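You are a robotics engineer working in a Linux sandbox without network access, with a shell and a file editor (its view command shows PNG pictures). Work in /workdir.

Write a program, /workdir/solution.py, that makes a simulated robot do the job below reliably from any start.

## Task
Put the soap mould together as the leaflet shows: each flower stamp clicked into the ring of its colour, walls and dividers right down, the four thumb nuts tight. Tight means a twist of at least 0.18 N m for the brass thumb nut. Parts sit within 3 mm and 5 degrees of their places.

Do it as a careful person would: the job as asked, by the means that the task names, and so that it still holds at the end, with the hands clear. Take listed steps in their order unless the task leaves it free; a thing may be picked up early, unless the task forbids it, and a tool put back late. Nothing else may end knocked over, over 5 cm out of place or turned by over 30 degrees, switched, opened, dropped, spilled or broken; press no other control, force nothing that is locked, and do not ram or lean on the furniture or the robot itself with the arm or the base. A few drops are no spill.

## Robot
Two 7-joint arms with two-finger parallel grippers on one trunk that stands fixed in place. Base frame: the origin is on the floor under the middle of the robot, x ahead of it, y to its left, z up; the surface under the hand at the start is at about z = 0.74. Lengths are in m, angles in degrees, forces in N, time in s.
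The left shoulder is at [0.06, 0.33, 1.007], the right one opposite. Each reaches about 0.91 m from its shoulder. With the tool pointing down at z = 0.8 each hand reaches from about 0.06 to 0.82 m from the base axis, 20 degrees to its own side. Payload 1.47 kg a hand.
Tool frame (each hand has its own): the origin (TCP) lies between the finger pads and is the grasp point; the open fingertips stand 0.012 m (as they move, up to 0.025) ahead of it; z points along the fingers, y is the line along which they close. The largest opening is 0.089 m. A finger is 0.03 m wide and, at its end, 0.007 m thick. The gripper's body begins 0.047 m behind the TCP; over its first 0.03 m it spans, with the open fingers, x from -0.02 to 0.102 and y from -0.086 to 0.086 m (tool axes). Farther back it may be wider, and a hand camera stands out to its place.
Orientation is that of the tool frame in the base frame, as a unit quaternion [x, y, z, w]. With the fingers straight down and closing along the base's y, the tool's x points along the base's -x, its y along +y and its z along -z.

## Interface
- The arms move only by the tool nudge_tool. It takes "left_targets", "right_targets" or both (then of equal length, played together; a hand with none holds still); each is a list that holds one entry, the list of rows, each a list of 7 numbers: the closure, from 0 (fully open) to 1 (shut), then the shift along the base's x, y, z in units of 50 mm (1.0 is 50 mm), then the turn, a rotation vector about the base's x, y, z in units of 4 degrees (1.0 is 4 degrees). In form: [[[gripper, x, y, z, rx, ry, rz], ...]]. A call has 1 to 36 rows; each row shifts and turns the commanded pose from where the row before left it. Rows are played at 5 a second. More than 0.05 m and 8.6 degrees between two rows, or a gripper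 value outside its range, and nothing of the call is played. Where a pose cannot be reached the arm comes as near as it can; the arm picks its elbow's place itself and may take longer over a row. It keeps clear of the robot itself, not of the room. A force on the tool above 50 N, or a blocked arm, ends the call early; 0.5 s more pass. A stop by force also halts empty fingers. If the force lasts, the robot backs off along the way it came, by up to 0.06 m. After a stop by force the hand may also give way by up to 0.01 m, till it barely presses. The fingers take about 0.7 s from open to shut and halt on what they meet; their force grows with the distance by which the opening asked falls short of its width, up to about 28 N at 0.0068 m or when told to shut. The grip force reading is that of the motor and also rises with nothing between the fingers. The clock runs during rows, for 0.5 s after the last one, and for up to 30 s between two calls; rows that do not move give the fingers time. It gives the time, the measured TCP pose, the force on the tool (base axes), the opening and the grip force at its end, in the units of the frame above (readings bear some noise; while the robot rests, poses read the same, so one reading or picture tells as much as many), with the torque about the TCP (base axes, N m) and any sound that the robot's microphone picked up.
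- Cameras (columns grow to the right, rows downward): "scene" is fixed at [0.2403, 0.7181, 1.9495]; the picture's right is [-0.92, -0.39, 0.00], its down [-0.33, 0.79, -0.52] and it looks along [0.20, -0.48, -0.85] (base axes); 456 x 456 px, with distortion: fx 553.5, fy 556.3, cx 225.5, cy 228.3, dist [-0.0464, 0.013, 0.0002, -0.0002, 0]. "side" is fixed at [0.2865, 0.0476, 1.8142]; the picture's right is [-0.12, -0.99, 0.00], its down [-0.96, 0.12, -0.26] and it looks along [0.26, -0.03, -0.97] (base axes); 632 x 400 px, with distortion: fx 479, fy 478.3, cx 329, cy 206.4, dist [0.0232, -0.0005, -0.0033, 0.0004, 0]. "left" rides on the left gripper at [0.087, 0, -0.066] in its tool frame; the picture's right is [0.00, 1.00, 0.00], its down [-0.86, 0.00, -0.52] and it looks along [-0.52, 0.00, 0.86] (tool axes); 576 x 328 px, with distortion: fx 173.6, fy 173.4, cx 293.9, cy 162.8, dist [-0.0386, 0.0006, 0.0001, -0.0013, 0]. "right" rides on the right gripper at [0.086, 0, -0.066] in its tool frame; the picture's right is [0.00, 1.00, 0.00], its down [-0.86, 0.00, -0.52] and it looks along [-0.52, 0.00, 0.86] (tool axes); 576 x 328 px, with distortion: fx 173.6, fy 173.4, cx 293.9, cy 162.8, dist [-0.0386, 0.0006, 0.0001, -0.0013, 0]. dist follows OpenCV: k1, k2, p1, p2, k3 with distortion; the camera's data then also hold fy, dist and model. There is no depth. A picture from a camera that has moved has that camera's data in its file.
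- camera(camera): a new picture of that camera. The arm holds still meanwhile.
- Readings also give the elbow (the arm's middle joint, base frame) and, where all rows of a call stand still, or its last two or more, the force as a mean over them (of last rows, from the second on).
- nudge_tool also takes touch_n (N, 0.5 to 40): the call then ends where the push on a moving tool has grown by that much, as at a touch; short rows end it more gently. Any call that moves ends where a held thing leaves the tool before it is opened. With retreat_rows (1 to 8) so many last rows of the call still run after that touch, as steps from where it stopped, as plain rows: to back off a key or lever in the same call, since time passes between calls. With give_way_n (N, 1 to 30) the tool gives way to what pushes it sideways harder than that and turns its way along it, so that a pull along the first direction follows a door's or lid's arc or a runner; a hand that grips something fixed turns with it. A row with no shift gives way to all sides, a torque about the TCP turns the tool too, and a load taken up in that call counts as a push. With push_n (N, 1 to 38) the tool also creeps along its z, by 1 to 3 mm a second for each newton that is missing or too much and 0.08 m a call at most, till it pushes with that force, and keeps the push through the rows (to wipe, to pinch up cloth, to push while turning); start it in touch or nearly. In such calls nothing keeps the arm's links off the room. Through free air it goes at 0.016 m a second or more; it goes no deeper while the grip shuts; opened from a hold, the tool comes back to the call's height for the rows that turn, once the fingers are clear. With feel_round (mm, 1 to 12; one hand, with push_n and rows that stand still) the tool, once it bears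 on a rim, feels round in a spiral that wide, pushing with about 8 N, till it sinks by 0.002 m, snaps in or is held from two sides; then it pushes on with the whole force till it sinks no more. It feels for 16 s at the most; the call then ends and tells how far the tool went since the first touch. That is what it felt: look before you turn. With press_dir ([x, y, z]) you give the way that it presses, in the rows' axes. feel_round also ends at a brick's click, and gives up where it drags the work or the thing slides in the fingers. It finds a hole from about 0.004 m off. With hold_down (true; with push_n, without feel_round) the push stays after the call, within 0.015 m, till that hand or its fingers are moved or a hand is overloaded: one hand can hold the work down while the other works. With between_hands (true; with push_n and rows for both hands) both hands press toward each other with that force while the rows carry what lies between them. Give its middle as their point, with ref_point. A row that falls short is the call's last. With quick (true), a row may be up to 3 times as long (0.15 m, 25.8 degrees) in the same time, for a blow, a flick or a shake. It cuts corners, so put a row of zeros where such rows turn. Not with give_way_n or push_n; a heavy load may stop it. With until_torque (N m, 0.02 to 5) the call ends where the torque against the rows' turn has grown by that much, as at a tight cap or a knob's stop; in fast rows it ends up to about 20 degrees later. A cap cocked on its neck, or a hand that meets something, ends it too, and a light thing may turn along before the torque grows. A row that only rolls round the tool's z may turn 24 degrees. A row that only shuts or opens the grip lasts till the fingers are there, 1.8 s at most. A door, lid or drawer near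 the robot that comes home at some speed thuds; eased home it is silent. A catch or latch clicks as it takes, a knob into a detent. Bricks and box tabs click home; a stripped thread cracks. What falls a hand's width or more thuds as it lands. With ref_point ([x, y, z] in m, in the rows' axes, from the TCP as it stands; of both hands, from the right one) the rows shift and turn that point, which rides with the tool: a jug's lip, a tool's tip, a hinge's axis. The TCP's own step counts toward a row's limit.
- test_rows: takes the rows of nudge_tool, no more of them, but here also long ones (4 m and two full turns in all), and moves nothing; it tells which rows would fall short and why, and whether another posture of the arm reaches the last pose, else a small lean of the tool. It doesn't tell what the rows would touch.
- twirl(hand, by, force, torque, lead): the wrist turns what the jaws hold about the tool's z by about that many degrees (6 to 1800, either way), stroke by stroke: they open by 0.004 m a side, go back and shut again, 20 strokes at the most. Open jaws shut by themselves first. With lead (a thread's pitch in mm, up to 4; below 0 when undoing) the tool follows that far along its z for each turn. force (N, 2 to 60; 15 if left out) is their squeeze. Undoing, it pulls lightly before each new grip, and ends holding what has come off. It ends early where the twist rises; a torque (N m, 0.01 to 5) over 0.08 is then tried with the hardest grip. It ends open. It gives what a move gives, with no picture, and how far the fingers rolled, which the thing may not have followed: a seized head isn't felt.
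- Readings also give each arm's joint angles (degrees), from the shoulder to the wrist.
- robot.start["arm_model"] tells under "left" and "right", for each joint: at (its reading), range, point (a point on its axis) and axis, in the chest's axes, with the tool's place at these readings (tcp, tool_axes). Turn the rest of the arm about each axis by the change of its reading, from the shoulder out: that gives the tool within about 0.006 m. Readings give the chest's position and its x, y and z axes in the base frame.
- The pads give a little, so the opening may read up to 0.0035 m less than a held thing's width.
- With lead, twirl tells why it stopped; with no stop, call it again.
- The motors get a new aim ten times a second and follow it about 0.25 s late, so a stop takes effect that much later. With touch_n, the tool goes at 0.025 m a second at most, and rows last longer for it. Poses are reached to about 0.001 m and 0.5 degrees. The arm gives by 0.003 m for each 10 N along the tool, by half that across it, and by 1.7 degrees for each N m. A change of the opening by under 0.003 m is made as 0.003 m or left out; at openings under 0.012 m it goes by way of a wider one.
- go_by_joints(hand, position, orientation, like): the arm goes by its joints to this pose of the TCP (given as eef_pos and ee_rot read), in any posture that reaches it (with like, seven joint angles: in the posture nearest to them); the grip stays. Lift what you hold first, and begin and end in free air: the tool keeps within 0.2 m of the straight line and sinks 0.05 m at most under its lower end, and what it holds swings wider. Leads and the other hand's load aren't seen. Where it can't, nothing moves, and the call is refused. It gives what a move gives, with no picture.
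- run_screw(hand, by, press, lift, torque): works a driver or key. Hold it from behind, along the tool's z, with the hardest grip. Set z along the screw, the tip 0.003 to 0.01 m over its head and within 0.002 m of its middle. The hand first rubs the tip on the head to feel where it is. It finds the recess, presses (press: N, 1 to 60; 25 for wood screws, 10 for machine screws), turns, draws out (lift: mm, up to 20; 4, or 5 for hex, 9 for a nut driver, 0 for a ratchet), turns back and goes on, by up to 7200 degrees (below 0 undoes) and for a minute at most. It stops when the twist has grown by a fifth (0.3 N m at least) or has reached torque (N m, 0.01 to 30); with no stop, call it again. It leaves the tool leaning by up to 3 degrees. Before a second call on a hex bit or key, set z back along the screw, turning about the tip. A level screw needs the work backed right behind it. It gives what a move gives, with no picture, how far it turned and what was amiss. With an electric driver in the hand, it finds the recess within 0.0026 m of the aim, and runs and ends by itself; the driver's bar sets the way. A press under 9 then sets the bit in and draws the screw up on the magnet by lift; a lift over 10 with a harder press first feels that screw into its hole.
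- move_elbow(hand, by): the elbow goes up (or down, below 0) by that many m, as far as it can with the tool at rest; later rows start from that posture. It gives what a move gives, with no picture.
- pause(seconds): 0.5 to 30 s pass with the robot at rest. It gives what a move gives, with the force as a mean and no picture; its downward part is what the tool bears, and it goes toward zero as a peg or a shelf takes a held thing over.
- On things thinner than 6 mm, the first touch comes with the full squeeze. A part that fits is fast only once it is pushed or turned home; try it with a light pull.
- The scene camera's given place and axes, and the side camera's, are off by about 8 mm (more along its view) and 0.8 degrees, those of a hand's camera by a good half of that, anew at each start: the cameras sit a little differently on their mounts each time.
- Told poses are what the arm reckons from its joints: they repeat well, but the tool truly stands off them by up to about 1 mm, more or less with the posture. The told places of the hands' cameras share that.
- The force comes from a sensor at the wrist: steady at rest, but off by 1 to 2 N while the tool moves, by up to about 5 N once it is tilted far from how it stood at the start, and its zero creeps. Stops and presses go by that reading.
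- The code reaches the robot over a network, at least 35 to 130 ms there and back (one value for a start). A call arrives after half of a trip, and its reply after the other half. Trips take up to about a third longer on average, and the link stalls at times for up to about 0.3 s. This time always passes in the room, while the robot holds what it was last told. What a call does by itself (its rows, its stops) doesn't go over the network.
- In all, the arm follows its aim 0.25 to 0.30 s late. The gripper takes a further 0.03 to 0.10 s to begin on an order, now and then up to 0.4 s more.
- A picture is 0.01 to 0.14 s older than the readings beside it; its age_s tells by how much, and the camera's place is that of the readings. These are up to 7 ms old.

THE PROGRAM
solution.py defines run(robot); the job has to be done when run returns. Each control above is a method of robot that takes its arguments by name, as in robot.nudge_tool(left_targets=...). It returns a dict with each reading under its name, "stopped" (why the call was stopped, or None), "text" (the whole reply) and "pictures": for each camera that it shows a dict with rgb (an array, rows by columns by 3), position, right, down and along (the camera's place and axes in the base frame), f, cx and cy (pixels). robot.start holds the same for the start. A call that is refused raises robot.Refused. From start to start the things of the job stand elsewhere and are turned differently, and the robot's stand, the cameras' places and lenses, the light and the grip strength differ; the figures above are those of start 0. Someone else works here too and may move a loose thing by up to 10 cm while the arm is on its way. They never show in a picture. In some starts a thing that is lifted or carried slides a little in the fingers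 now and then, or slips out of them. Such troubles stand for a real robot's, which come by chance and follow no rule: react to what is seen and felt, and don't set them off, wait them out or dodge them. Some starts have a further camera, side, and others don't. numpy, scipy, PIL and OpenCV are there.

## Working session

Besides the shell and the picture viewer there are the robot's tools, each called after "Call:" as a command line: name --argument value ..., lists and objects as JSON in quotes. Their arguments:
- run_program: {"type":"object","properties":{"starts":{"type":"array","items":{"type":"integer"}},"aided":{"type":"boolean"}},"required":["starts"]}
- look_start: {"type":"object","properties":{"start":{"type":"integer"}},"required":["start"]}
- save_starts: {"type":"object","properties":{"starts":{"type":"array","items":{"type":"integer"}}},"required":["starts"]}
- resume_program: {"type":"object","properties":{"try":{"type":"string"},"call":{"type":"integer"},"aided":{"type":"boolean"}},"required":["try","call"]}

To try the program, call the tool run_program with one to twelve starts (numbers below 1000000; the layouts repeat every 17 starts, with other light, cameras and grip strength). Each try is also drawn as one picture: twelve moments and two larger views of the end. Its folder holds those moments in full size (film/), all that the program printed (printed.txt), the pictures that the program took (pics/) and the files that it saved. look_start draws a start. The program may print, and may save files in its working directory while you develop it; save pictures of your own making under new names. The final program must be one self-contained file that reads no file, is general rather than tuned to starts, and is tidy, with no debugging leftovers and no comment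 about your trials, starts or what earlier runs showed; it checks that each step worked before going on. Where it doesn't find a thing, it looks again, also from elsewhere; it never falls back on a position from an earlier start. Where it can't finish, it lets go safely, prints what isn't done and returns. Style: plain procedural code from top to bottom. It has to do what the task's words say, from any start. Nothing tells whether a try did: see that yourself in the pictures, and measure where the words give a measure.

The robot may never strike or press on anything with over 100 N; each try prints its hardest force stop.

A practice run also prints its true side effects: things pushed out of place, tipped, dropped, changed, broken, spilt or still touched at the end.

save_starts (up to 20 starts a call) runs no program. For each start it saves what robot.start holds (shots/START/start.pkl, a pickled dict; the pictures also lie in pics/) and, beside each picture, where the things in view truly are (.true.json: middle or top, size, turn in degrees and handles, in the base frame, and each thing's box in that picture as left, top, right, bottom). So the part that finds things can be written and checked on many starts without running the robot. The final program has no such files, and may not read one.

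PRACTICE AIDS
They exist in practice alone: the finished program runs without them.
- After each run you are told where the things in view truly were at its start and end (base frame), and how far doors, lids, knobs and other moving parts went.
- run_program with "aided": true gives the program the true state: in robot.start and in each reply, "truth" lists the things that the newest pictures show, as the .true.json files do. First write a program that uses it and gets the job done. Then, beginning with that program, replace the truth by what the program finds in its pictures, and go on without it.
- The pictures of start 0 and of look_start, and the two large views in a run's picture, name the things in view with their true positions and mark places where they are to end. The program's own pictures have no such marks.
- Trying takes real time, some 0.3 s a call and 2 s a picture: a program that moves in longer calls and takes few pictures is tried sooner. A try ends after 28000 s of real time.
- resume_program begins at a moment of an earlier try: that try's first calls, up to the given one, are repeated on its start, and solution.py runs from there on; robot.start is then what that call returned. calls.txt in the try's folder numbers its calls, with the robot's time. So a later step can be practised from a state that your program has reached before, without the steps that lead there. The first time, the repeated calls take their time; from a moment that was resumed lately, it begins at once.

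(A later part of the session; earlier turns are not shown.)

```bash
cd /workdir; cat src/35_plan*
```

```text
# ---------------------------------------------------------------- planning

def bearing(hand, T):
    """The direction from the shoulder to the wrist with the tool at T."""
    x, y, _ = apply(T, [0, 0, -0.247]) - SHOULDER[hand]
    return np.degrees(np.arctan2(y, x))


def stretch(hand, T):
    """How far from the shoulder the wrist's middle is with the tool at T."""
    out = apply(T, [0, 0, -0.247]) - SHOULDER[hand]
    along = out @ T[:3, 2]
    return np.hypot(along, norm(out - along * T[:3, 2]) - 0.076)


def drawn_in(hand, T):
    """T, shifted toward the shoulder as far as the arm's reach demands."""
    inward = (SHOULDER[hand] - T[:3, 3])[:2]
    while stretch(hand, T) > REACH:
        T = pose(*(0.002 * inward / norm(inward))) @ T
    return T


def forearm(hand, T):
    """The forearm's direction in the tool's frame, with the tool at T and the elbow up."""
    upper, lower, far = 0.2975, 0.351, stretch(hand, T)
    climb = np.arcsin(np.clip((apply(T, [0, 0, -0.247]) - SHOULDER[hand])[2] / far, -1, 1))
    slope = climb - np.arccos(min(1, (far ** 2 + lower ** 2 - upper ** 2) / (2 * far * lower))) - np.radians(13)
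    return apply(pose(yaw=bearing(hand, T)), [np.cos(slope), 0, np.sin(slope)]) @ T[:3, :3]


def strain(hand, T):
    """How awkward it is for this arm to work at T; infinite where it can't."""
    far = stretch(hand, T)
    if not 0.1 < far < EASY_REACH or T[1, 3] * SIDE[hand] < -0.2:
        return np.inf
    x, y, z = forearm(hand, T)
    spare = min(np.degrees(np.arctan2(abs(y), -x)), abs(wrap(yaw_of(T) - bearing(hand, T))))  # of the last joint
    if spare < 12 or z > np.cos(np.radians(15)):
        return np.inf
    return max(0, 50 - spare) / 25 + max(0, far - 0.55) * 10 + max(0, -0.17 - T[1, 3] * SIDE[hand]) * 60


def grips(part, roll, any_grip):
    """Ways to take the part from above when it is rolled over by this angle, a multiple of a quarter turn.

    A way tells the tool's pose in the part's frame (grip), the part's in the tool's once the fingers have drawn it
    straight (held), the opening before and after, and a cost. Without any_grip, only those that suit its place.
    """
    kind, size, found = part["kind"], size_of(part, roll), []
    x, z = (0, 0) if roll else KINDS[kind]["grip"]
    if kind in ROUND:
        yaws, shifts = range(0, 360, 90 if roll % 180 else 15), [0] + [-0.005, 0.005, -0.01, 0.01] * any_grip
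    else:
        yaws = (0, 180)
        shifts = [0] + [-0.02, 0.02] * (any_grip or kind in ONE_WAY) + [-0.04, 0.04, -0.06, 0.06, -0.075, 0.075] * any_grip
    leans = [0] + [-10, 10, -20, 20, -30, 30, -40, 40] * any_grip
    slants = [0] + [-3, 3, -6, 6] * (kind in DIVIDERS or any_grip and kind in ONE_WAY)
    slants += [-15, 15, -25, 25] * (kind in DIVIDERS and not roll)
    floors = {-0.007: 0, -0.001: 5} if size[2] < 0.005 else {0.0015: 0}  # the fingertips' lowest height, and its cost
    foot = inv(resting(part, 0, 0, 0, 0, roll))
    rim = [(0, 0, extent(part)[1, 2] - 0.002 * k) for k in range(6)]  # where the pads meet a round part
    for yaw, margin in product(yaws, (0.024, 0.012, 0.006)[:2 + any_grip]):
        thick = size[0] if yaw % 180 else size[1]
        points = np.vstack([gripper_points(thick), finger_points(thick + margin)])
        for shift, lean, slant, floor in product(shifts, leans, slants, floors):
            straight = pose(yaw=yaw) @ tool_pose(x + shift, 0, z, 0, lean)
            T = straight @ about((0, 0, 0.015), rolled(slant))
            lift = max(0, floor - apply(T, points)[:, 2].min())
            held = inv(foot @ raised(straight, lift))
            across, _, along = apply(held, rim).T
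            tips = apply(raised(T, lift), finger_points(thick))[:, 2].reshape(2, -1).min(1)
            if tips.max() < size[2] - 0.003 and (
                    kind not in ROUND or ((np.abs(across) < 0.012) & (along < fingertip(thick) - 0.002)).sum() >= 3):
                cost = abs(shift) * 100 + abs(lean) / 5 + abs(slant) ** 0.7 + (0.024 / margin - 1) + floors[floor]
                found.append({"cost": cost, "grip": foot @ raised(T, lift), "held": held,
                              "opening": thick + margin, "thick": thick})
    return found


def grasps(part, any_grip, roll=0):
    """Those of the grips with which a hand can take the part where it lies; the best ones first.

    Grips like those that were tried since the last part was fitted come later.
    """
    near, found = others(part), []
    for way in grips(part, roll, any_grip):
        T = part["pose"] @ way["grip"]
        strains = {hand: strain(hand, T) for hand in SIDE if T[2, 2] < -0.65}
        coming = apply(T, gripper_points(way["opening"]))
        closing = apply(raised(T, 0.002), finger_points(way["thick"] + 0.002))
        if min(strains.values(), default=np.inf) == np.inf or min(coming[:, 2].min(), closing[:, 2].min()) < TABLE:
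            continue
        room = min(gap(np.vstack([coming, coming + 0.02 * way_in(T)]), near), gap(apply(T, hand_points()), [part]))
        if room > 0.001 and gap(closing, near) > 0:
            cost = way["cost"] + max(0, 0.01 - room) * 400 + 10 * (1 + T[2, 2] + abs(T[2, 1]))
            cost += sum(3 * np.exp(-(norm((U - T)[:3, 3]) / 0.015) ** 2) * (U[:3, 1] @ T[:3, 1]) ** 4 for U in state["tried"])
            found += [dict(way, hand=hand, cost=cost + s) for hand, s in strains.items() if s < np.inf]
    return sorted(found, key=lambda way: way["cost"])


def way_in(T):
    """The steepest direction along which the open fingers can come to T."""
    up = (0, 0, 1) - T[2, 1] * T[:3, 1]
    return up / norm(up)


def handovers(part):
    """Ways to take a long part that lies on its side and pass it to the other hand, which then has it by its top."""
    found, roll = [], 90 * np.sign(part["pose"][2, 1])
    seconds = [way for way in grips(part, 0, False)
               if np.allclose(way["held"] @ way["grip"], np.eye(4)) and way["opening"] > way["thick"] + 0.02]
    for first, second in product(grasps(part, True, roll), seconds):
        between = first["held"] @ second["grip"]
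        apart = np.abs(apply(between, [(0, 0, 0.025), (0, -0.086, -0.047), (0, 0.086, -0.047)])[:, 0]).min()
        if between[0, 0] > 0.9 and between[1, 3] * SIDE[first["hand"]] > 0 and apart > 0.054:
            found.append(dict(second, first=first, hand=OTHER[first["hand"]], cost=first["cost"] + second["cost"] + 5))
    return sorted(found, key=lambda way: way["cost"])


def settings(part, ways, rolls):
    """The best of these ways, each with a roll at which the hand can stand the part on the table that way."""
    found = []
    for way, roll in product(ways, rolls):
        T = resting(part, 0, 0, 0, 0, roll) @ inv(way["held"])
        fall = max(0, -apply(T, finger_points(way["thick"]))[:, 2].min())
        if abs(T[2, 1]) < 0.1 and T[2, 2] < -0.3 and apply(T, hand_points())[:, 2].min() + fall > 0.003:
            found.append(dict(way, roll=roll, cost=way["cost"] + 300 * fall + abs(wrap(4 * roll)) / 20))
    found.sort(key=lambda way: way["cost"])
    return sorted((way for hand in SIDE for way in [w for w in found if w["hand"] == hand][:25]), key=lambda way: way["cost"])


def as_it_lies(part):
    """Ways to take the part and put it down on the same side."""
    roll = 90 * quarters(part)
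    return settings(part, grasps(part, True, roll), [roll])


def rightings(part):
    """Ways to take a part that has fallen over and stand it upright; a round one that is upside down, on its rim."""
    if part["kind"] not in ROUND:
        return settings(part, handovers(part), [0])
    ways = [dict(way, held=way["held"] @ pose(yaw=yaw_of(way["grip"]) + 90))
            for way in grasps(part, True, 90 * quarters(part))]
    return settings(part, ways, [90, -90] if quarters(part) == 2 else [0, 20, -20])


def plan_fitting(part, place, ways):
    """The best of these ways to take the part and put it in that place: (cost, way, place)."""
    kind, plans = part["kind"], [(np.inf,)]
    turns = range(0, 360, 45) if kind == "nut" else (0,) if kind in ONE_WAY else (0, 180)
    for way, turn in product(ways, turns):
        turned = place @ pose(yaw=turn - (yaw_of(way["grip"]) if kind in ROUND else 0))
        start, T = part["pose"] @ way["grip"], state["board"]["pose"] @ turned @ inv(way["held"])
        cost = way["cost"] + strain(way["hand"], raised(T, KINDS[kind]["entry"])) + 0.3 * (way["hand"] != state["busy"])
        cost += abs(wrap(yaw_of(T) - yaw_of(start))) / 300 + 10 * norm((T - start)[:2, 3]) ** 2
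        plans.append((cost, way, turned))
    return min(plans, key=lambda plan: plan[0])


def over_place(part, place):
    return not quarters(part) and norm((state["board"]["pose"] @ place - part["pose"])[:2, 3]) < 0.004


def own_places(part):
    """The open places that this part may go to; if it is over one of them already, that one."""
    places = open_places(part["kind"], part["colour"])
    return [place for place in places if over_place(part, place)] or places


def can_be_fitted(part):
    ways = grasps(part, False)
    return any(plan_fitting(part, place, ways)[0] < np.inf for place in own_places(part))


def plan_step(parts):
    """Shares the open places out among the parts; gives the best part that can be fitted now, with its plan."""
    places, plans = open_places(parts[0]["kind"]), {}
    for i, part in enumerate(parts):
        ways, own = grasps(part, False), own_places(part)
        if part["kind"] in DIVIDERS and not ways:
            ways = handovers(part)
        for j, place in enumerate(places):
            plans[i, j] = plan_fitting(part, place, ways if any(np.allclose(place, p) for p in own) else [])
    costs = np.reshape([min(plan[0], 100) for plan in plans.values()], (len(parts), -1))
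    i, j = min(zip(*linear_sum_assignment(costs)), key=lambda pair: costs[pair])
    return (parts[i], *plans[i, j][1:]) if costs[i, j] < 100 else None


def untilted(T):
    return tool_pose(*T[:3, 3], yaw_of(T))


def free_places(part, roll, keep_off=()):
    """Spots on the table, the roomy and near ones first, where the part could lie: (x, y, z, heading)."""
    cells = np.mgrid[0.3:0.72:0.02, -0.7:0.71:0.02].reshape(2, -1).T
    cells = cells[np.argsort(norm(cells - centre(part)[:2], axis=1))]
    turns = [0] if part["kind"] in ROUND and not quarters(part) else sorted(range(-150, 181, 30), key=abs)
    margin = 0.07 if part["kind"] in ROUND and quarters(part) or part["kind"] in DIVIDERS else 0.015
    for room, (x, y), turn in product((0.028, 0.014), cells, turns):
        spot = (x, y, TABLE, attitude(part["pose"])[0] + turn)
        points = outline(dict(part, pose=resting(part, *spot, roll)))
        if (all(on_table(points + margin * d) for d in np.vstack([np.eye(3)[:2], -np.eye(3)[:2]]))
                and gap(points, others(part, pose(x, y)) + list(keep_off)) > room):
            yield spot


def put_downs(part, ways, keep_off):
    """For each free spot, the best of these ways to put the part there, and its pose there."""
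    for spot in free_places(part, ways[0]["roll"], keep_off) if ways else ():
        for way in ways:
            goal = resting(part, *spot, way["roll"])
            T = goal @ inv(way["held"])
            if strain(way["hand"], T) < 1.3 and gap(apply(T, hand_points()), others(part, goal, 0.4)) > 0.008:
                yield way, goal
                break


def plan_shift(part, ways, suits=None, keep_off=()):
    """One of these ways and a free spot for the part, where it suits if that test is given: (part, way, pose) or None."""
    here = part["pose"]
    for way, goal in islice(put_downs(part, ways, keep_off), 0, None, 11 if suits is rightings else 1):
        part["pose"] = goal
        good = suits is None or suits(part)
        part["pose"] = here
        if good:
            return part, way, goal


def plan_rearranging(part):
    """A shift that brings the part nearer to where it can be taken for its place."""
    if not quarters(part):
        return plan_shift(part, as_it_lies(part), can_be_fitted)
    return (part["kind"] not in DIVIDERS and plan_shift(part, rightings(part))
            or plan_shift(part, as_it_lies(part), rightings))


def plan_making_room(part):
    """A shift that takes the nearest loose neighbour away from the part."""
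    for other in sorted(loose(), key=lambda other: gap(outline(part), [other])):
        if other is not part and gap(outline(part), [other]) < 0.025:
            plan = plan_shift(other, as_it_lies(other), keep_off=[dict(other)])
            if plan:
                return plan


def places_of(kind):
    """Where parts of this kind belong, in the board's frame."""
    both_ends = {"side wall": pose(y=-STUD_Y), "end wall": pose(0.087, yaw=90),
                 "cross divider": pose(0.0275, yaw=90), "bar": pose(STUD_X, 0, WALL, 90)}
    if kind in both_ends:
        return [both_ends[kind], pose(yaw=180) @ both_ends[kind]]
    return {"stamp": [pose(x, y) for x, y in RINGS], "long divider": [pose()],
            "nut": [pose(x, y, WALL + BAR) for x, y in STUDS]}[kind]


def open_places(kind, colour=None):
    """The places for this kind that are still empty; for a stamp, the rings of its colour."""
    taken = [b["place"][:3, 3] for b in mould() if b["kind"] == kind]
    return [place for i, place in enumerate(places_of(kind))
            if all(norm(place[:3, 3] - p) > 0.01 for p in taken)
            and (kind != "stamp" or colour in (None, state["rings"][i]))]


def plan_board():
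    """Where the board should stand for every place on it to be in reach, and the parts in its way there."""
    board, options = state["board"], []
    loose = [b for b in state["bodies"] if b is not board and "place" not in b]
    points = [apply(inv(board["pose"]), outline(b))[:, :2] for b in loose]
    kinds = {b["kind"] for b in loose} - {"rack"}
    nearer = {kind: "left" if np.mean([b["pose"][1, 3] for b in loose if b["kind"] == kind]) > 0 else "right" for kind in kinds}
    for dx, dy in np.mgrid[-20:1, -16:17].reshape(2, -1).T / 100:
        T, cost = pose(dx, dy) @ board["pose"], 5 * np.hypot(dx, dy) + bool(dx or dy)
        for kind in kinds:
            x, z = KINDS[kind]["grip"]
            for place in places_of(kind):
                G = T @ place @ tool_pose(0, 0, z + KINDS[kind]["entry"], 0)
                able = [hand for hand in SIDE if stretch(hand, G) < EASY_REACH - abs(x) - (0.012 if dx or dy else 0.004)]
                cost += np.inf if len(able) < 1 + (kind in DIVIDERS) else \
                    (nearer[kind] not in able) * {"nut": 0.3, "stamp": 0.5, "side wall": 5}.get(kind, 1.5)
        if cost < np.inf and (not (dx or dy) or on_table(apply(T, [(x, y, 0) for x in (-0.095, 0.095) for y in (-0.07, 0.07)]))):
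            way = np.linspace(0.1, 1, 10)[:, None, None] * (inv(board["pose"]) @ T)[:2, 3]
            room = [(np.abs(p - way) - (0.13, 0.105)).max(2).min() for p in points]
            now = [(np.abs(p) - (0.13, 0.105)).max(1).min() for p in points]
            met = [b for b, r, n in zip(loose, room, now) if r < min(0.012, n - 0.002)]
            if not any(b["kind"] in DIVIDERS + ("rack",) for b in met):
                options.append((cost + sum(1 if b["kind"] in ROUND else 2 for b in met), T, met))
    if not options:
        raise Trouble("there is no spot for the board that brings all its places into reach")
    return min(options, key=lambda option: option[0])[1:]
```

```bash
cd /workdir; cat src/40_motion*
```

```text
# ---------------------------------------------------------------- moving the arms

def call(name, **arguments):
    try:
        reply = getattr(state["robot"], name)(**arguments)
    except state["robot"].Refused as refusal:
        raise Trouble(f"{name} was refused: {refusal}")
    if "left_eef_pos" in reply:
        state["reading"] = reply
    state["snapped"] |= "snap" in str(reply.get("heard"))
    return reply


def read(hand, name):
    return np.array(state["reading"][f"{hand}_{name}"], float)


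def tool(hand):
    T = np.eye(4)
    T[:3, :3] = Rotation.from_quat(read(hand, "ee_rot")).as_matrix()
    T[:3, 3] = read(hand, "eef_pos")
    return T


def look(hand):
    return make_shot(hand, call("camera", camera=hand)["pictures"][hand])


def route(start, goal, step, turn=None):
    """Poses from start to goal, with a rest there."""
    turn = wrap(yaw_of(goal) - yaw_of(start)) if turn is None else turn
    shift = (goal - start)[:3, 3]
    first, last = (untwist(inv(untilted(T)) @ T) for T in (start, goal))
    count = int(max(1, np.ceil(norm(shift) / step), np.ceil(np.hypot(turn, np.degrees(norm(last - first))) / 8)))
    return [tool_pose(*(start[:3, 3] + k * shift), yaw_of(start) + k * turn) @ twist(first + k * (last - first))
            for k in np.arange(1, count + 1) / count] + [goal]


def winding(hand, goal):
    """How far the tool turns to goal, the way round that keeps the wrist's last joint off its ends."""
    start = state["aim"][hand]
    now = bearing(hand, start) + 180 + SIDE[hand] * read(hand, "joint angles")[6]
    return bearing(hand, goal) + (yaw_of(goal) - bearing(hand, goal)) % 360 - now - wrap(yaw_of(start) - now)


def play(hand, poses, **options):
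    """Sends the tool through these poses; tells why it stopped short, if it did."""
    for i in range(0, len(poses), 36):
        rows = []
        for T in poses[i:i + 36]:
            aim = state["aim"][hand]
            turn = Rotation.from_matrix(T[:3, :3] @ aim[:3, :3].T).as_rotvec(degrees=True)
            rows.append([float(v) for v in (state["closure"][hand], *(T - aim)[:3, 3] / 0.05, *turn / 4)])
            state["aim"][hand] = T
        reply = call("nudge_tool", **{f"{hand}_targets": [rows]}, **options)
        if reply["stopped"] or "out of reach" in reply["text"]:
            state["aim"][hand] = tool(hand)
            return reply["stopped"] or "out of reach"


def move(hand, poses, **options):
    """A run through free air, as far out as the arm reaches."""
    poses = [drawn_in(hand, T) for T in poses]
    for _ in range(2):
        stopped = play(hand, poses, **options)
        state["aim"][hand] = tool(hand)
        miss = norm((tool(hand) - poses[-1])[:3, 3])
        if stopped or miss > 0.025:
            raise Trouble(f"the {hand} arm did not get to its place ({stopped})")
        if miss < 0.0015:
            break
        poses = route(tool(hand), poses[-1], 0.01)


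def rise(hand, by):
    """Goes up, along the pads."""
    start = state["aim"][hand]
    move(hand, route(start, pose(*by * way_in(start)) @ start, 0.015))


def travel(hand, goal, via=None):
    """Goes to goal over all that is on the table.

    It turns, with the tool upright, on its way between the two points via; if there are none, short of the leaflet.
    """
    start, part, points = state["aim"][hand], state["load"][hand], gripper_points(0)
    if part:
        points = np.vstack([points, outline(dict(part, pose=part["held"]))])
    a, d = (raised(T, max(0, *(CLEAR_Z - apply(U, points)[:, 2].min() for U in (T, untilted(T))))) for T in (start, goal))
    via = via or [(min(T[0, 3], TURN_X), T[1, 3]) for T in (a, d)]
    b, c = (tool_pose(x, y, T[2, 3], yaw_of(T)) for T, (x, y) in zip((a, d), via))
    step = 0.03 if part else 0.04
    move(hand, route(start, a, 0.02) + route(a, b, step)[:-1] + route(b, c, step, winding(hand, goal))[:-1]
         + route(c, d, step) + route(d, goal, 0.02))


def feel_to(hand, goal):
    """Goes straight to goal, slowly, and stops at a touch."""
    move(hand, route(state["aim"][hand], goal, 0.005), touch_n=6)


def set_posture(hand, goal):
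    """Goes to goal by the joints, with the elbow up."""
    wound = (yaw_of(goal) - bearing(hand, goal)) % 360
    like = [-SIDE[hand] * bearing(hand, goal), 0, 0, 110, 0, 70, SIDE[hand] * (wound - 180)]
    call("go_by_joints", hand=hand, position=goal[:3, 3].tolist(), like=[float(q) for q in like],
         orientation=Rotation.from_matrix(goal[:3, :3]).as_quat().tolist())
    state["aim"][hand] = tool(hand)


def rest_pose(hand):
    return tool_pose(0.42, 0.42 * SIDE[hand], 1.04, 270 * SIDE[hand])


def park(hand):
    if norm((tool(hand) - rest_pose(hand))[:3, 3]) > 0.03:
        travel(hand, rest_pose(hand))


def use(hand):
    """Takes the other arm out of the way."""
    park(OTHER[hand])
    state["busy"] = hand


def settle(hand, goal):
    """Corrects the aim till the tool reads goal; a small hop gets each correction past the arm's dead band."""
    for _ in range(4):
        miss = untwist(inv(tool(hand)) @ goal)
        if norm(miss[:2]) < 0.0003 and abs(miss[2]) < 0.0007 and np.degrees(norm(miss[3:])) < 0.2:
            break
        aim = state["aim"][hand] @ twist(miss)
        stopped = play(hand, route(state["aim"][hand], raised(aim, 0.003), 0.01)[:-1] + [aim] * 2)
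        if stopped:
            raise Trouble(f"the {hand} arm did not get to its place ({stopped})")


def set_opening(hand, width):
    state["closure"][hand] = float(np.clip(1 - width / WIDEST, 0, 1))
    play(hand, [state["aim"][hand]] * 2)


def bear_down(hand, force, floor):
    """Sinks in small steps, giving way sideways, till the tool bears with this force, is at floor or hears a snap."""
    zero, state["snapped"] = read(hand, "wrist_force"), False
    inward = (SHOULDER[hand] - tool(hand)[:3, 3])[:2]
    for _ in range(80):
        push = read(hand, "wrist_force") - zero
        if push[2] > force or tool(hand)[2, 3] < floor or state["snapped"]:
            break
        step = np.clip((force - push[2]) * 0.0004, 0.0012, 0.004)
        aside = 0.0003 * push[:2] * (norm(push[:2]) > 1.2)
        if push[2] > 3:  # under a load the arm would wander outward
            aside += 0.35 * step * inward / norm(inward)
        if play(hand, [pose(*aside, -step) @ state["aim"][hand]]):
            break
    play(hand, route(state["aim"][hand], tool(hand), 0.01))
    state["aim"][hand] = tool(hand)
```

```bash
cd /workdir; cat src/50_job*
```

```text
# ---------------------------------------------------------------- looking round

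def look_from(hand, views):
    """Pictures from these views: (x, y, z, yaw), the yaw as for the left hand."""
    use(hand)
    set_opening(hand, WIDEST)
    shots = []
    for x, y, z, yaw in views:
        travel(hand, drawn_in(hand, tool_pose(x, y, z, yaw * SIDE[hand])))
        shots.append(look(hand))
    return shots


def look_over_table(hand):
    """Pictures of this hand's half of the table; after each setback from slightly different places."""
    dx, dy = 0.03 * np.sin(np.array([2.0, 1.1]) * state["setbacks"])
    return look_from(hand, [(x + dx, (y + dy) * SIDE[hand], z, yaw) for x, y, z, yaw in TABLE_VIEWS])


def look_round_board(hand):
    x, y = state["board"]["pose"][:2, 3]
    return look_from(hand, [(x, y, z, yaw) for z, yaw in BOARD_VIEWS])


def hand_for(point):
    return "left" if point[1] > 0 else "right"


def look_round(point):
    """Near pictures of this point of the table from six sides."""
    hand, views = hand_for(point), []
    for turn in range(30, 360, 60):
        yaw = bearing(hand, tool_pose(*point[:2], 0.9, 0)) - SIDE[hand] * turn
        x, y, _ = apply(pose(*point[:2], 0, yaw), (-0.07, 0, 0))
        views.append((np.clip(x, 0.32, 0.68), y, 0.9, yaw * SIDE[hand]))
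    return look_from(hand, views)


def look_at_work(hand, part):
    """This hand's picture of the part over the mould; of a long part also the other hand's, from the side."""
    if part["kind"] in ROUND:
        return [look(hand)]
    helper, side, T = OTHER[hand], -SIDE[hand], part["pose"]
    x, y = (0, 0.17) if abs(T[0, 0]) > 0.7 else (-0.2, 0.09)
    goal = drawn_in(helper, tool_pose(T[0, 3] + x, T[1, 3] + side * y, 0.94, 270 * side, 25))
    if norm((tool(helper) - goal)[:3, 3]) > 0.02:
        set_opening(helper, WIDEST)
        travel(helper, goal)
    return [look(helper), look(hand)]


def find_board(shots):
    """Finds the board for the first time and learns the cameras' colours and mounts; gives the near pictures."""
    for hand in SIDE:
        learn_table_tint(hand, [s for s in shots if s["hand"] == hand])
    for _, x, y, yaw in candidates(shots, "board", "brown", 2):
        state["board"], near, shares = {"kind": "board", "pose": pose(x, y, TABLE + BOARD, yaw)}, [], []
        for hand in (state["busy"], OTHER[state["busy"]]):
            near += look_round_board(hand)
            shares.append(calibrate(hand, [s for s in shots + near if s["hand"] == hand]))
        if min(shares) > 0.65:
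            state["bodies"] = [state["board"]]
            state["rings"] = ring_colours(near)
            return near
    raise Trouble("the board is not to be seen")


def survey():
    """Finds the board and the parts that stand upright."""
    shots = look_over_table("left") + look_over_table("right")
    shots += find_board(shots)
    for kind, colour, count in KIT:
        find(shots, kind, colour, count)
    sort_dividers(shots)
    map_table(shots)


def measure_mould(shots, groups=()):
    """Fits the board with what is on it, and any further groups; tells how well the pictures agree with it.

    A second hand's camera is placed by what it sees of the mould, for the arms don't reckon quite alike.
    """
    board, helpers, mounts = state["board"], list({s["hand"] for s in shots} - {state["busy"]}), dict(state["mount"])
    set_mould(pose(*board["pose"][:2, 3], TABLE + BOARD, yaw_of(board["pose"])))
    fit(shots, [(mould(), board["pose"], (3, 3, 0.5, 0.01, 0.01, 1))] + list(groups), (6, 3, 2, 2), helpers)
    for shot in shots:
        shot["told"] = eye(shot) @ inv(mounts[shot["hand"]])
    state["mount"] = mounts
    shares, counts = np.array([agreement(shots, body) for body in mould()]).T
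    return shares @ counts / max(counts.sum(), 40)


def find_board_again():
    """Finds the board, which may have been moved."""
    before, results = state["board"]["pose"], []
    shots = look_round_board(hand_for(before[:3, 3]))
    starts = [pose(x, y, TABLE + BOARD, yaw_of(before) + wrap(2 * (yaw - yaw_of(before))) / 2)
              for _, x, y, yaw in candidates(shots, "board", "brown", 2)]
    for start in [before] + starts:
        set_mould(start)
        fit(shots, [(mould(), start, (10, 10, 0.01, 0.01, 0.01, 3))], (10, 7))
        results.append((measure_mould(shots), state["board"]["pose"]))
    share, best = max(results, key=lambda result: result[0])
    set_mould(best if share > 0.5 else before)
    if share <= 0.5:
        raise Trouble("the board is not to be seen")


def review(point, follow=True):
    """Looks round this point: loose parts that don't lie as thought count as lost, and lost ones are sought."""
    shots = look_round(point)
    for rack in [b for b in others(None, pose(*point[:2]), 0.2) if b["kind"] == "rack"]:
        starts = [pose(x, y) @ rack["pose"] for x, y in product((0, -0.015, 0.015, -0.03, 0.03), repeat=2)]
        if best_fit(shots, rack, starts, (10, 10, 0.01, 0.01, 0.01, 5), (8, 5, 3, 2)) < 0.5:
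            rack["pose"] = starts[0]
    for part in loose():
        before = part["pose"]
        if norm(centre(part)[:2] - point[:2]) < 0.15 and (measure(shots, part) < 0.75 or upside_down(shots, part)):
            part["pose"] = before
            state["bodies"] = [b for b in state["bodies"] if b is not part]
            state["lost"].append(part)
    found = []
    for part in sorted(state["lost"], key=lambda p: -KINDS[p["kind"]]["length"]):
        if seek(shots, part, point):
            state["lost"] = [p for p in state["lost"] if p is not part]
            state["bodies"].append(part)
            found.append(part)
    for part in found:
        if follow and norm(centre(part)[:2] - point[:2]) > 0.1:
            review(centre(part), False)


def search(part):
    """Looks for a lost part all over the table, beginning where it was last."""
    last = centre(part)[:2]
    for spot in [last] + sorted(SEARCH_SPOTS, key=lambda spot: norm(spot - last)):
        review(spot)
        if all(p is not part for p in state["lost"]):
            return
    state["setbacks"] += 3
    raise Trouble(f"a {part['kind']} is not to be found")


# ---------------------------------------------------------------- handling parts

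def spans(hand, thick):
    """Whether the fingers are shut on something of this thickness."""
    return max(thick - 0.006, 0.0012) < read(hand, "opening") < thick + 0.004


def holds(hand):
    return bool(state["load"][hand]) and spans(hand, state["load"][hand]["way"]["thick"])


def shut_on(part, way):
    set_opening(way["hand"], 0)
    if not spans(way["hand"], way["thick"]):
        raise Trouble(f"the fingers missed the {part['kind']}")
    part["way"], part["held"], state["load"][way["hand"]] = way, way["held"], part


def let_go(hand):
    state["load"][hand] = None
    set_opening(hand, read(hand, "opening") + 0.012)


def fit_load(shots, hand):
    """Fits the part in this hand, where it may have slid; gives how far off it may still be."""
    part = state["load"][hand]
    slides = [pose(x) for x in (0, -0.006, 0.006, -0.012, 0.012)] + [pose(z=0.006)]
    spread = (2, 2, 2, 0.3, 0.3, 0.01)
    if part["kind"] not in ROUND:
        slides += [twist([0, 0, 0, 0, tilt, 0]) for tilt in (-0.09, 0.09)]
        spread = (2, 0.5, 2, 0.2, 1.5, 0.5)
    best_fit(shots, part, [tool(hand) @ slide @ part["held"] for slide in slides], spread, (6, 3, 2, 2), tool(hand), 0.03)
    if not holds(hand) or agreement(shots, part)[0] < 0.5:
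        raise Trouble(f"the {part['kind']} has slipped in the fingers")
    return spread


def hand_over(part, way):
    """Passes the part from the hand that has it by its edges to the other one, which takes it by its faces."""
    giver, taker = way["first"]["hand"], way["hand"]
    travel(giver, tool_pose(0.55, 0.2 * SIDE[giver], 0.9, 180) @ rolled(-45 * SIDE[giver]))
    part["pose"], state["busy"] = tool(giver) @ part["held"], taker
    set_opening(taker, way["opening"])
    travel(taker, part["pose"] @ way["grip"] @ pose(z=-0.18))
    for back in (0.06, 0):
        fit_load([look(giver), look(taker)], giver)
        feel_to(taker, part["pose"] @ way["grip"] @ pose(z=-back))
    shut_on(part, way)
    let_go(giver)
    rise(giver, 0.18)
    park(giver)


def take(part, way):
    """Closes the fingers on the part, having seen on the way and at the last moment that it is there.

    It gives False, with the hand over the part, if that lies the other way round than was thought.
    """
    first = way.get("first", way)
    hand, before, shots, state["part"] = first["hand"], part["pose"], [], part
    use(hand)
    set_opening(hand, first["opening"])
    travel(hand, pose(*HOVER * way_in(before @ first["grip"])) @ before @ first["grip"])
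    for last in (False, True):
        shots.append(look(hand))
        overall, (share, count) = measure(shots, part, (6, 3, 2, 2)), agreement(shots[-1:], part)
        if overall < 0.55 or share < 0.45 and count >= 10:
            raise Trouble(f"the {part['kind']} is not where it was")
        if part["pose"][:3, 0] @ before[:3, 0] < 0:
            return False
        state["tried"] += [part["pose"] @ first["grip"]] * (not last)
        if not last or norm((part["pose"] @ first["grip"] - tool(hand))[:3, 3]) > 0.0015:
            feel_to(hand, part["pose"] @ first["grip"])
    part["origin"] = part["pose"]
    shut_on(part, first)
    if way is not first:
        hand_over(part, way)
    return True


def put_down(hand, spot):
    part = state["load"][hand]
    goal = spot @ inv(part["held"])
    fall = max(0, TABLE - apply(goal, finger_points(read(hand, "opening")))[:, 2].min())
    travel(hand, raised(goal, fall + 0.015))
    bear_down(hand, 4, goal[2, 3] - 0.01)
    let_go(hand)
    part["pose"] = pose(*(tool(hand) - goal)[:2, 3]) @ spot
    rise(hand, HOVER)


def put_back(hand):
    """Puts the held part where it was taken, or on a free spot if it had fallen."""
    part = state["load"][hand]
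    spot = part["pose"] = part["origin"]
    if spot[2, 2] < 0.9999 or spot[2, 3] > TABLE + RACK + 0.003:
        plan = plan_shift(part, settings(part, [part["way"]], range(0, 360, 90)))
        if not plan:
            raise Trouble(f"there is no room for the {part['kind']}")
        spot = plan[1]
    put_down(hand, spot)


def shift_part(part, way, spot):
    hand, turned = way["hand"], quarters(part)
    if take(part, way):
        put_down(hand, spot)
        if turned or measure([look(hand)], part, (6, 3, 2, 2)) < 0.7:
            review(centre(part))


def stud_grip(hand):
    """Where this hand takes the nearer stud on its side of the board."""
    studs = apply(state["board"]["pose"], [(x, y, KINDS["board"]["grip"][1]) for x, y in STUDS])
    near = studs[np.argsort(studs[:, 0])[:2]]
    return tool_pose(*near[np.argmax(near[:, 1] * SIDE[hand])], 270 * SIDE[hand])


def shift_board(goal):
    """Slides the board toward goal by two of its studs; a short way only, if just one is in reach."""
    board = state["board"]
    hands = [hand for hand in SIDE if strain(hand, stud_grip(hand)) < np.inf]
    if not hands or len(open_places("bar")) < 2:
        raise Trouble("the board is out of reach")
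    use(hands[0])
    for hand in hands:
        set_opening(hand, 0.035)
        travel(hand, raised(stud_grip(hand), HOVER))
        if measure_mould([look(hand)]) < 0.55:
            raise Trouble("the board is not where it was")
        feel_to(hand, stud_grip(hand))
    for hand in hands:
        set_opening(hand, 0)
        if not spans(hand, 0.008):
            raise Trouble("the fingers missed the board's stud")
    shift, start = (goal - board["pose"])[:2, 3], tool(hands[0])
    shift *= 1 if len(hands) == 2 else min(1, 0.04 / norm(shift))
    rows = [[1.0, *(float(v) for v in shift / 34 / 0.05), 0, 0, 0, 0]] * 34 + [[1.0] + [0] * 6] * 2
    stopped = call("nudge_tool", touch_n=25, **{f"{hand}_targets": [rows] for hand in hands})["stopped"]
    set_mould(pose(*(tool(hands[0]) - start)[:2, 3]) @ board["pose"])
    for hand in hands:
        state["aim"][hand] = tool(hand)
        let_go(hand)
        rise(hand, HOVER)
    if measure_mould([look(hand) for hand in hands]) < 0.55 or stopped:
        raise Trouble("the board did not follow the hands")


def measure_load(hand):
    """Measures the held part and the mould together."""
    part = state["load"][hand]
    part["pose"] = tool(hand) @ part["held"]
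    shots = look_at_work(hand, part)
    if measure_mould(shots) < 0.4:
        raise Trouble("the board is not where it was")
    measure_mould(shots, [([part], tool(hand), fit_load(shots, hand))])
    part["held"] = inv(tool(hand)) @ part["pose"]
    slide = np.abs(untwist(part["held"] @ inv(part["way"]["held"])))
    if slide[0] > (0.0025 if part["kind"] == "nut" else 0.008) or slide[2] > 0.008 or np.degrees(slide[4]) > 6:
        raise Trouble(f"the {part['kind']} has slid too far in the fingers")


def line_up(hand, over):
    """Brings the held part, which is near it, to the pose over in the board's frame."""
    for _ in range(3):
        measure_load(hand)
        goal = state["board"]["pose"] @ over @ inv(state["load"][hand]["held"])
        miss = untwist(inv(goal) @ tool(hand))
        settle(hand, goal)
        if norm(miss[:2]) < 0.003 and np.degrees(norm(miss[3:])) < 2:
            return


def way_round(hand, place):
    """Two points by which a nut gets to its stud without passing over the mould's cavities."""
    board = state["board"]["pose"]
    x, y, _ = apply(inv(board), tool(hand)[:3, 3])
    first, second = apply(board, [(x, np.copysign(max(abs(y), 0.135), y), 0), (place[0, 3], np.copysign(0.135, y), 0)])
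    return [(min(first[0], TURN_X), first[1]), second[:2]]


def insert(hand, place):
    """Lowers the held part into its place; where it bears on something, it tries again a little aside."""
    part = state["load"][hand]
    kind, entry = part["kind"], KINDS[part["kind"]]["entry"]
    travel(hand, state["board"]["pose"] @ place @ pose(z=entry + 0.012) @ inv(part["held"]),
           way_round(hand, place) if kind == "nut" else None)
    for x, y in (0, 0), (0, 0), (0.0015, 0), (-0.0015, 0), (0, 0.0015), (0, -0.0015):
        line_up(hand, place @ pose(x, y, entry + 0.006))
        home = (state["board"]["pose"] @ place @ inv(part["held"]))[2, 3] + entry * (kind == "nut")
        bear_down(hand, 3 if kind == "nut" else 10, home - 0.005)
        if kind not in ROUND and 0.002 < tool(hand)[2, 3] - home < entry - 0.008:
            bear_down(hand, 20, home - 0.005)
        if not holds(hand):
            raise Trouble(f"the {kind} has slipped out of the fingers")
        if tool(hand)[2, 3] - home < 0.004:
            return
        rise(hand, home + entry + 0.01 - tool(hand)[2, 3])
    raise Trouble(f"the {kind} does not go into its place")


def click_in(hand, place):
    """Presses the stamp at this place home with the shut fingers."""
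    top = tool_pose(*apply(state["board"]["pose"] @ place, (0, 0, STAMP + fingertip(0))), yaw_of(tool(hand)))
    rise(hand, top[2, 3] + 0.014 - tool(hand)[2, 3])
    set_opening(hand, 0)
    if norm((top - tool(hand))[:2, 3]) > 0.002:
        move(hand, route(state["aim"][hand], raised(top, 0.014), 0.01))
    for _ in range(2):
        bear_down(hand, 43, top[2, 3] - 0.004)
        if state["snapped"]:
            return
    raise Trouble("the stamp did not click")


def tighten(hand):
    state["load"][hand] = None
    for _ in range(6):
        reply = call("twirl", hand=hand, by=1800, force=15, torque=0.25, lead=1.25)
        state["aim"][hand], state["closure"][hand] = tool(hand), float(1 - read(hand, "opening") / WIDEST)
        if reply["stopped"]:
            break
    if "torque asked" not in str(reply["stopped"]):
        raise Trouble(f"the nut did not come tight ({reply['stopped']})")


def sits_right(shots, part, place):
    part["pose"] = state["board"]["pose"] @ place
    spread = (1.5, 1.5, 2, 0.1, 0.1, 0.01) if part["kind"] in ROUND else (1.5, 1.5, 2, 0.1, 1, 0.7)
    measure_mould(shots, [([part], part["pose"], spread)])
    off = untwist(inv(state["board"]["pose"] @ place) @ part["pose"])
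    return agreement(shots, part)[0] > 0.5 and np.abs(off[:3]).max() < 0.003 and np.degrees(norm(off[3:])) < 3


def check_seat(hand, part, place):
    """Looks whether the part sits in its place; from then on it counts as part of the mould."""
    part["pose"] = state["board"]["pose"] @ place
    if not sits_right(look_at_work(hand, part), part, place) and not sits_right(look_round(centre(part)), part, place):
        raise Trouble(f"the {part['kind']} does not sit right")
    part["place"] = place
    part["pose"] = pose(*part["pose"][:2, 3], (state["board"]["pose"] @ place)[2, 3], yaw_of(part["pose"]))


def fit_part(part, way, place):
    hand = way["hand"]
    if not take(part, way):
        return
    if part["kind"] != "nut" or not over_place(part, place):
        insert(hand, place)
    if part["kind"] == "nut":
        tighten(hand)
    else:
        let_go(hand)
    if part["kind"] == "stamp" and not state["snapped"]:
        click_in(hand, place)
    rise(hand, HOVER)
    check_seat(hand, part, place)
    state.update({"part": None, "tried": [], "setbacks": 0})


# ---------------------------------------------------------------- the job

def bring_board():
    """Does one thing to bring all the board's places into reach; tells whether anything was left to do."""
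    goal, met = plan_board()
    if met:
        here = state["board"]["pose"]
        track = [dict(state["board"], pose=here + k * (goal - here)) for k in (0.5, 1)]
        plan = plan_shift(met[0], as_it_lies(met[0]), keep_off=track)
        if not plan:
            raise Trouble(f"a {met[0]['kind']} is in the board's way")
        shift_part(*plan)
    elif np.allclose(goal, state["board"]["pose"], atol=0.005):
        return False
    else:
        shift_board(goal)
    return True


def advance(kind):
    """Fits a part of this kind, or does one thing toward that; what has fallen on the mould comes first."""
    for part in state["lost"]:
        if part["kind"] == kind:
            return search(part)
    fallen = [p for p in loose() if centre(p)[2] > TABLE + BOARD and gap(outline(p), mould()) < 0.003]
    parts = fallen[:1] or sorted((p for p in loose() if p["kind"] == kind), key=lambda p: p["pose"][0, 3])
    plan = parts[0]["kind"] == kind and plan_step(parts)
    if plan:
        return fit_part(*plan)
    for planner, part in product((plan_rearranging, plan_making_room), parts):
        state["part"], plan = part, planner(part)
        if plan:
            return shift_part(*plan)
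    if not bring_board():
        raise Trouble(f"a {parts[0]['kind']} cannot be taken")


def step():
    """Does the next thing that the job needs; tells whether there was one."""
    if len(mould()) == 1 and bring_board():
        return True
    for kind in STEPS:
        if open_places(kind):
            advance(kind)
            return True
    return False


def withdraw():
    """Puts down what the hands hold and takes them to rest."""
    for hand in sorted(SIDE, key=holds):
        state["aim"][hand], part = tool(hand), state["load"][hand]
        if holds(hand):
            with suppress(Trouble):
                put_back(hand)
        if holds(hand):
            play(hand, route(tool(hand), at_height(tool(hand), TABLE), 0.002), touch_n=4)
        if state["load"][hand]:
            part["pose"] = tool(hand) @ part["held"]
        if state["closure"][hand] == 1:
            let_go(hand)
        if tool(hand)[2, 3] < 0.93:
            with suppress(Trouble):
                rise(hand, 0.15)
        with suppress(Trouble):
            park(hand)
        set_posture(hand, rest_pose(hand))


def take_stock():
    """Finds everything at first; after a setback, the board and the part that was being handled."""
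    if not state["bodies"]:
        return survey()
    find_board_again()
    if state["part"]:
        review(centre(state["part"]))


def assemble():
    for hand in SIDE:
        set_posture(hand, rest_pose(hand))
    while True:
        try:
            take_stock()
            for _ in range(60):
                if not step():
                    return
            raise Trouble("the work does not get on")
        except Trouble as trouble:
            state["setbacks"] += 1
            if state["setbacks"] > 8:
                raise
            print(f"Looking again: {trouble}.")
        with suppress(Trouble):
            withdraw()


def run(robot):
    state.update({"robot": robot, "reading": robot.start, "shapes": make_shapes(), "random": np.random.default_rng(0),
                  "bodies": [], "lost": [], "part": None, "tried": [], "busy": None, "snapped": False, "setbacks": 0,
                  "table tint": {}, "mount": dict.fromkeys(SIDE, np.eye(4)),
                  "closure": dict.fromkeys(SIDE, 0.0), "load": dict.fromkeys(SIDE)})
    state["aim"] = {hand: tool(hand) for hand in SIDE}
    try:
        assemble()
        print("The mould is assembled.")
    except Trouble as trouble:
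        left = [f"{len(open_places(kind))} x {kind}" for kind in STEPS if open_places(kind)] if state["bodies"] else STEPS
        print(f"Not finished: {trouble}. Still to be fitted: {', '.join(left)}.")
    try:
        withdraw()
    except Trouble as trouble:
        print(f"The hands are not back at rest: {trouble}.")
```

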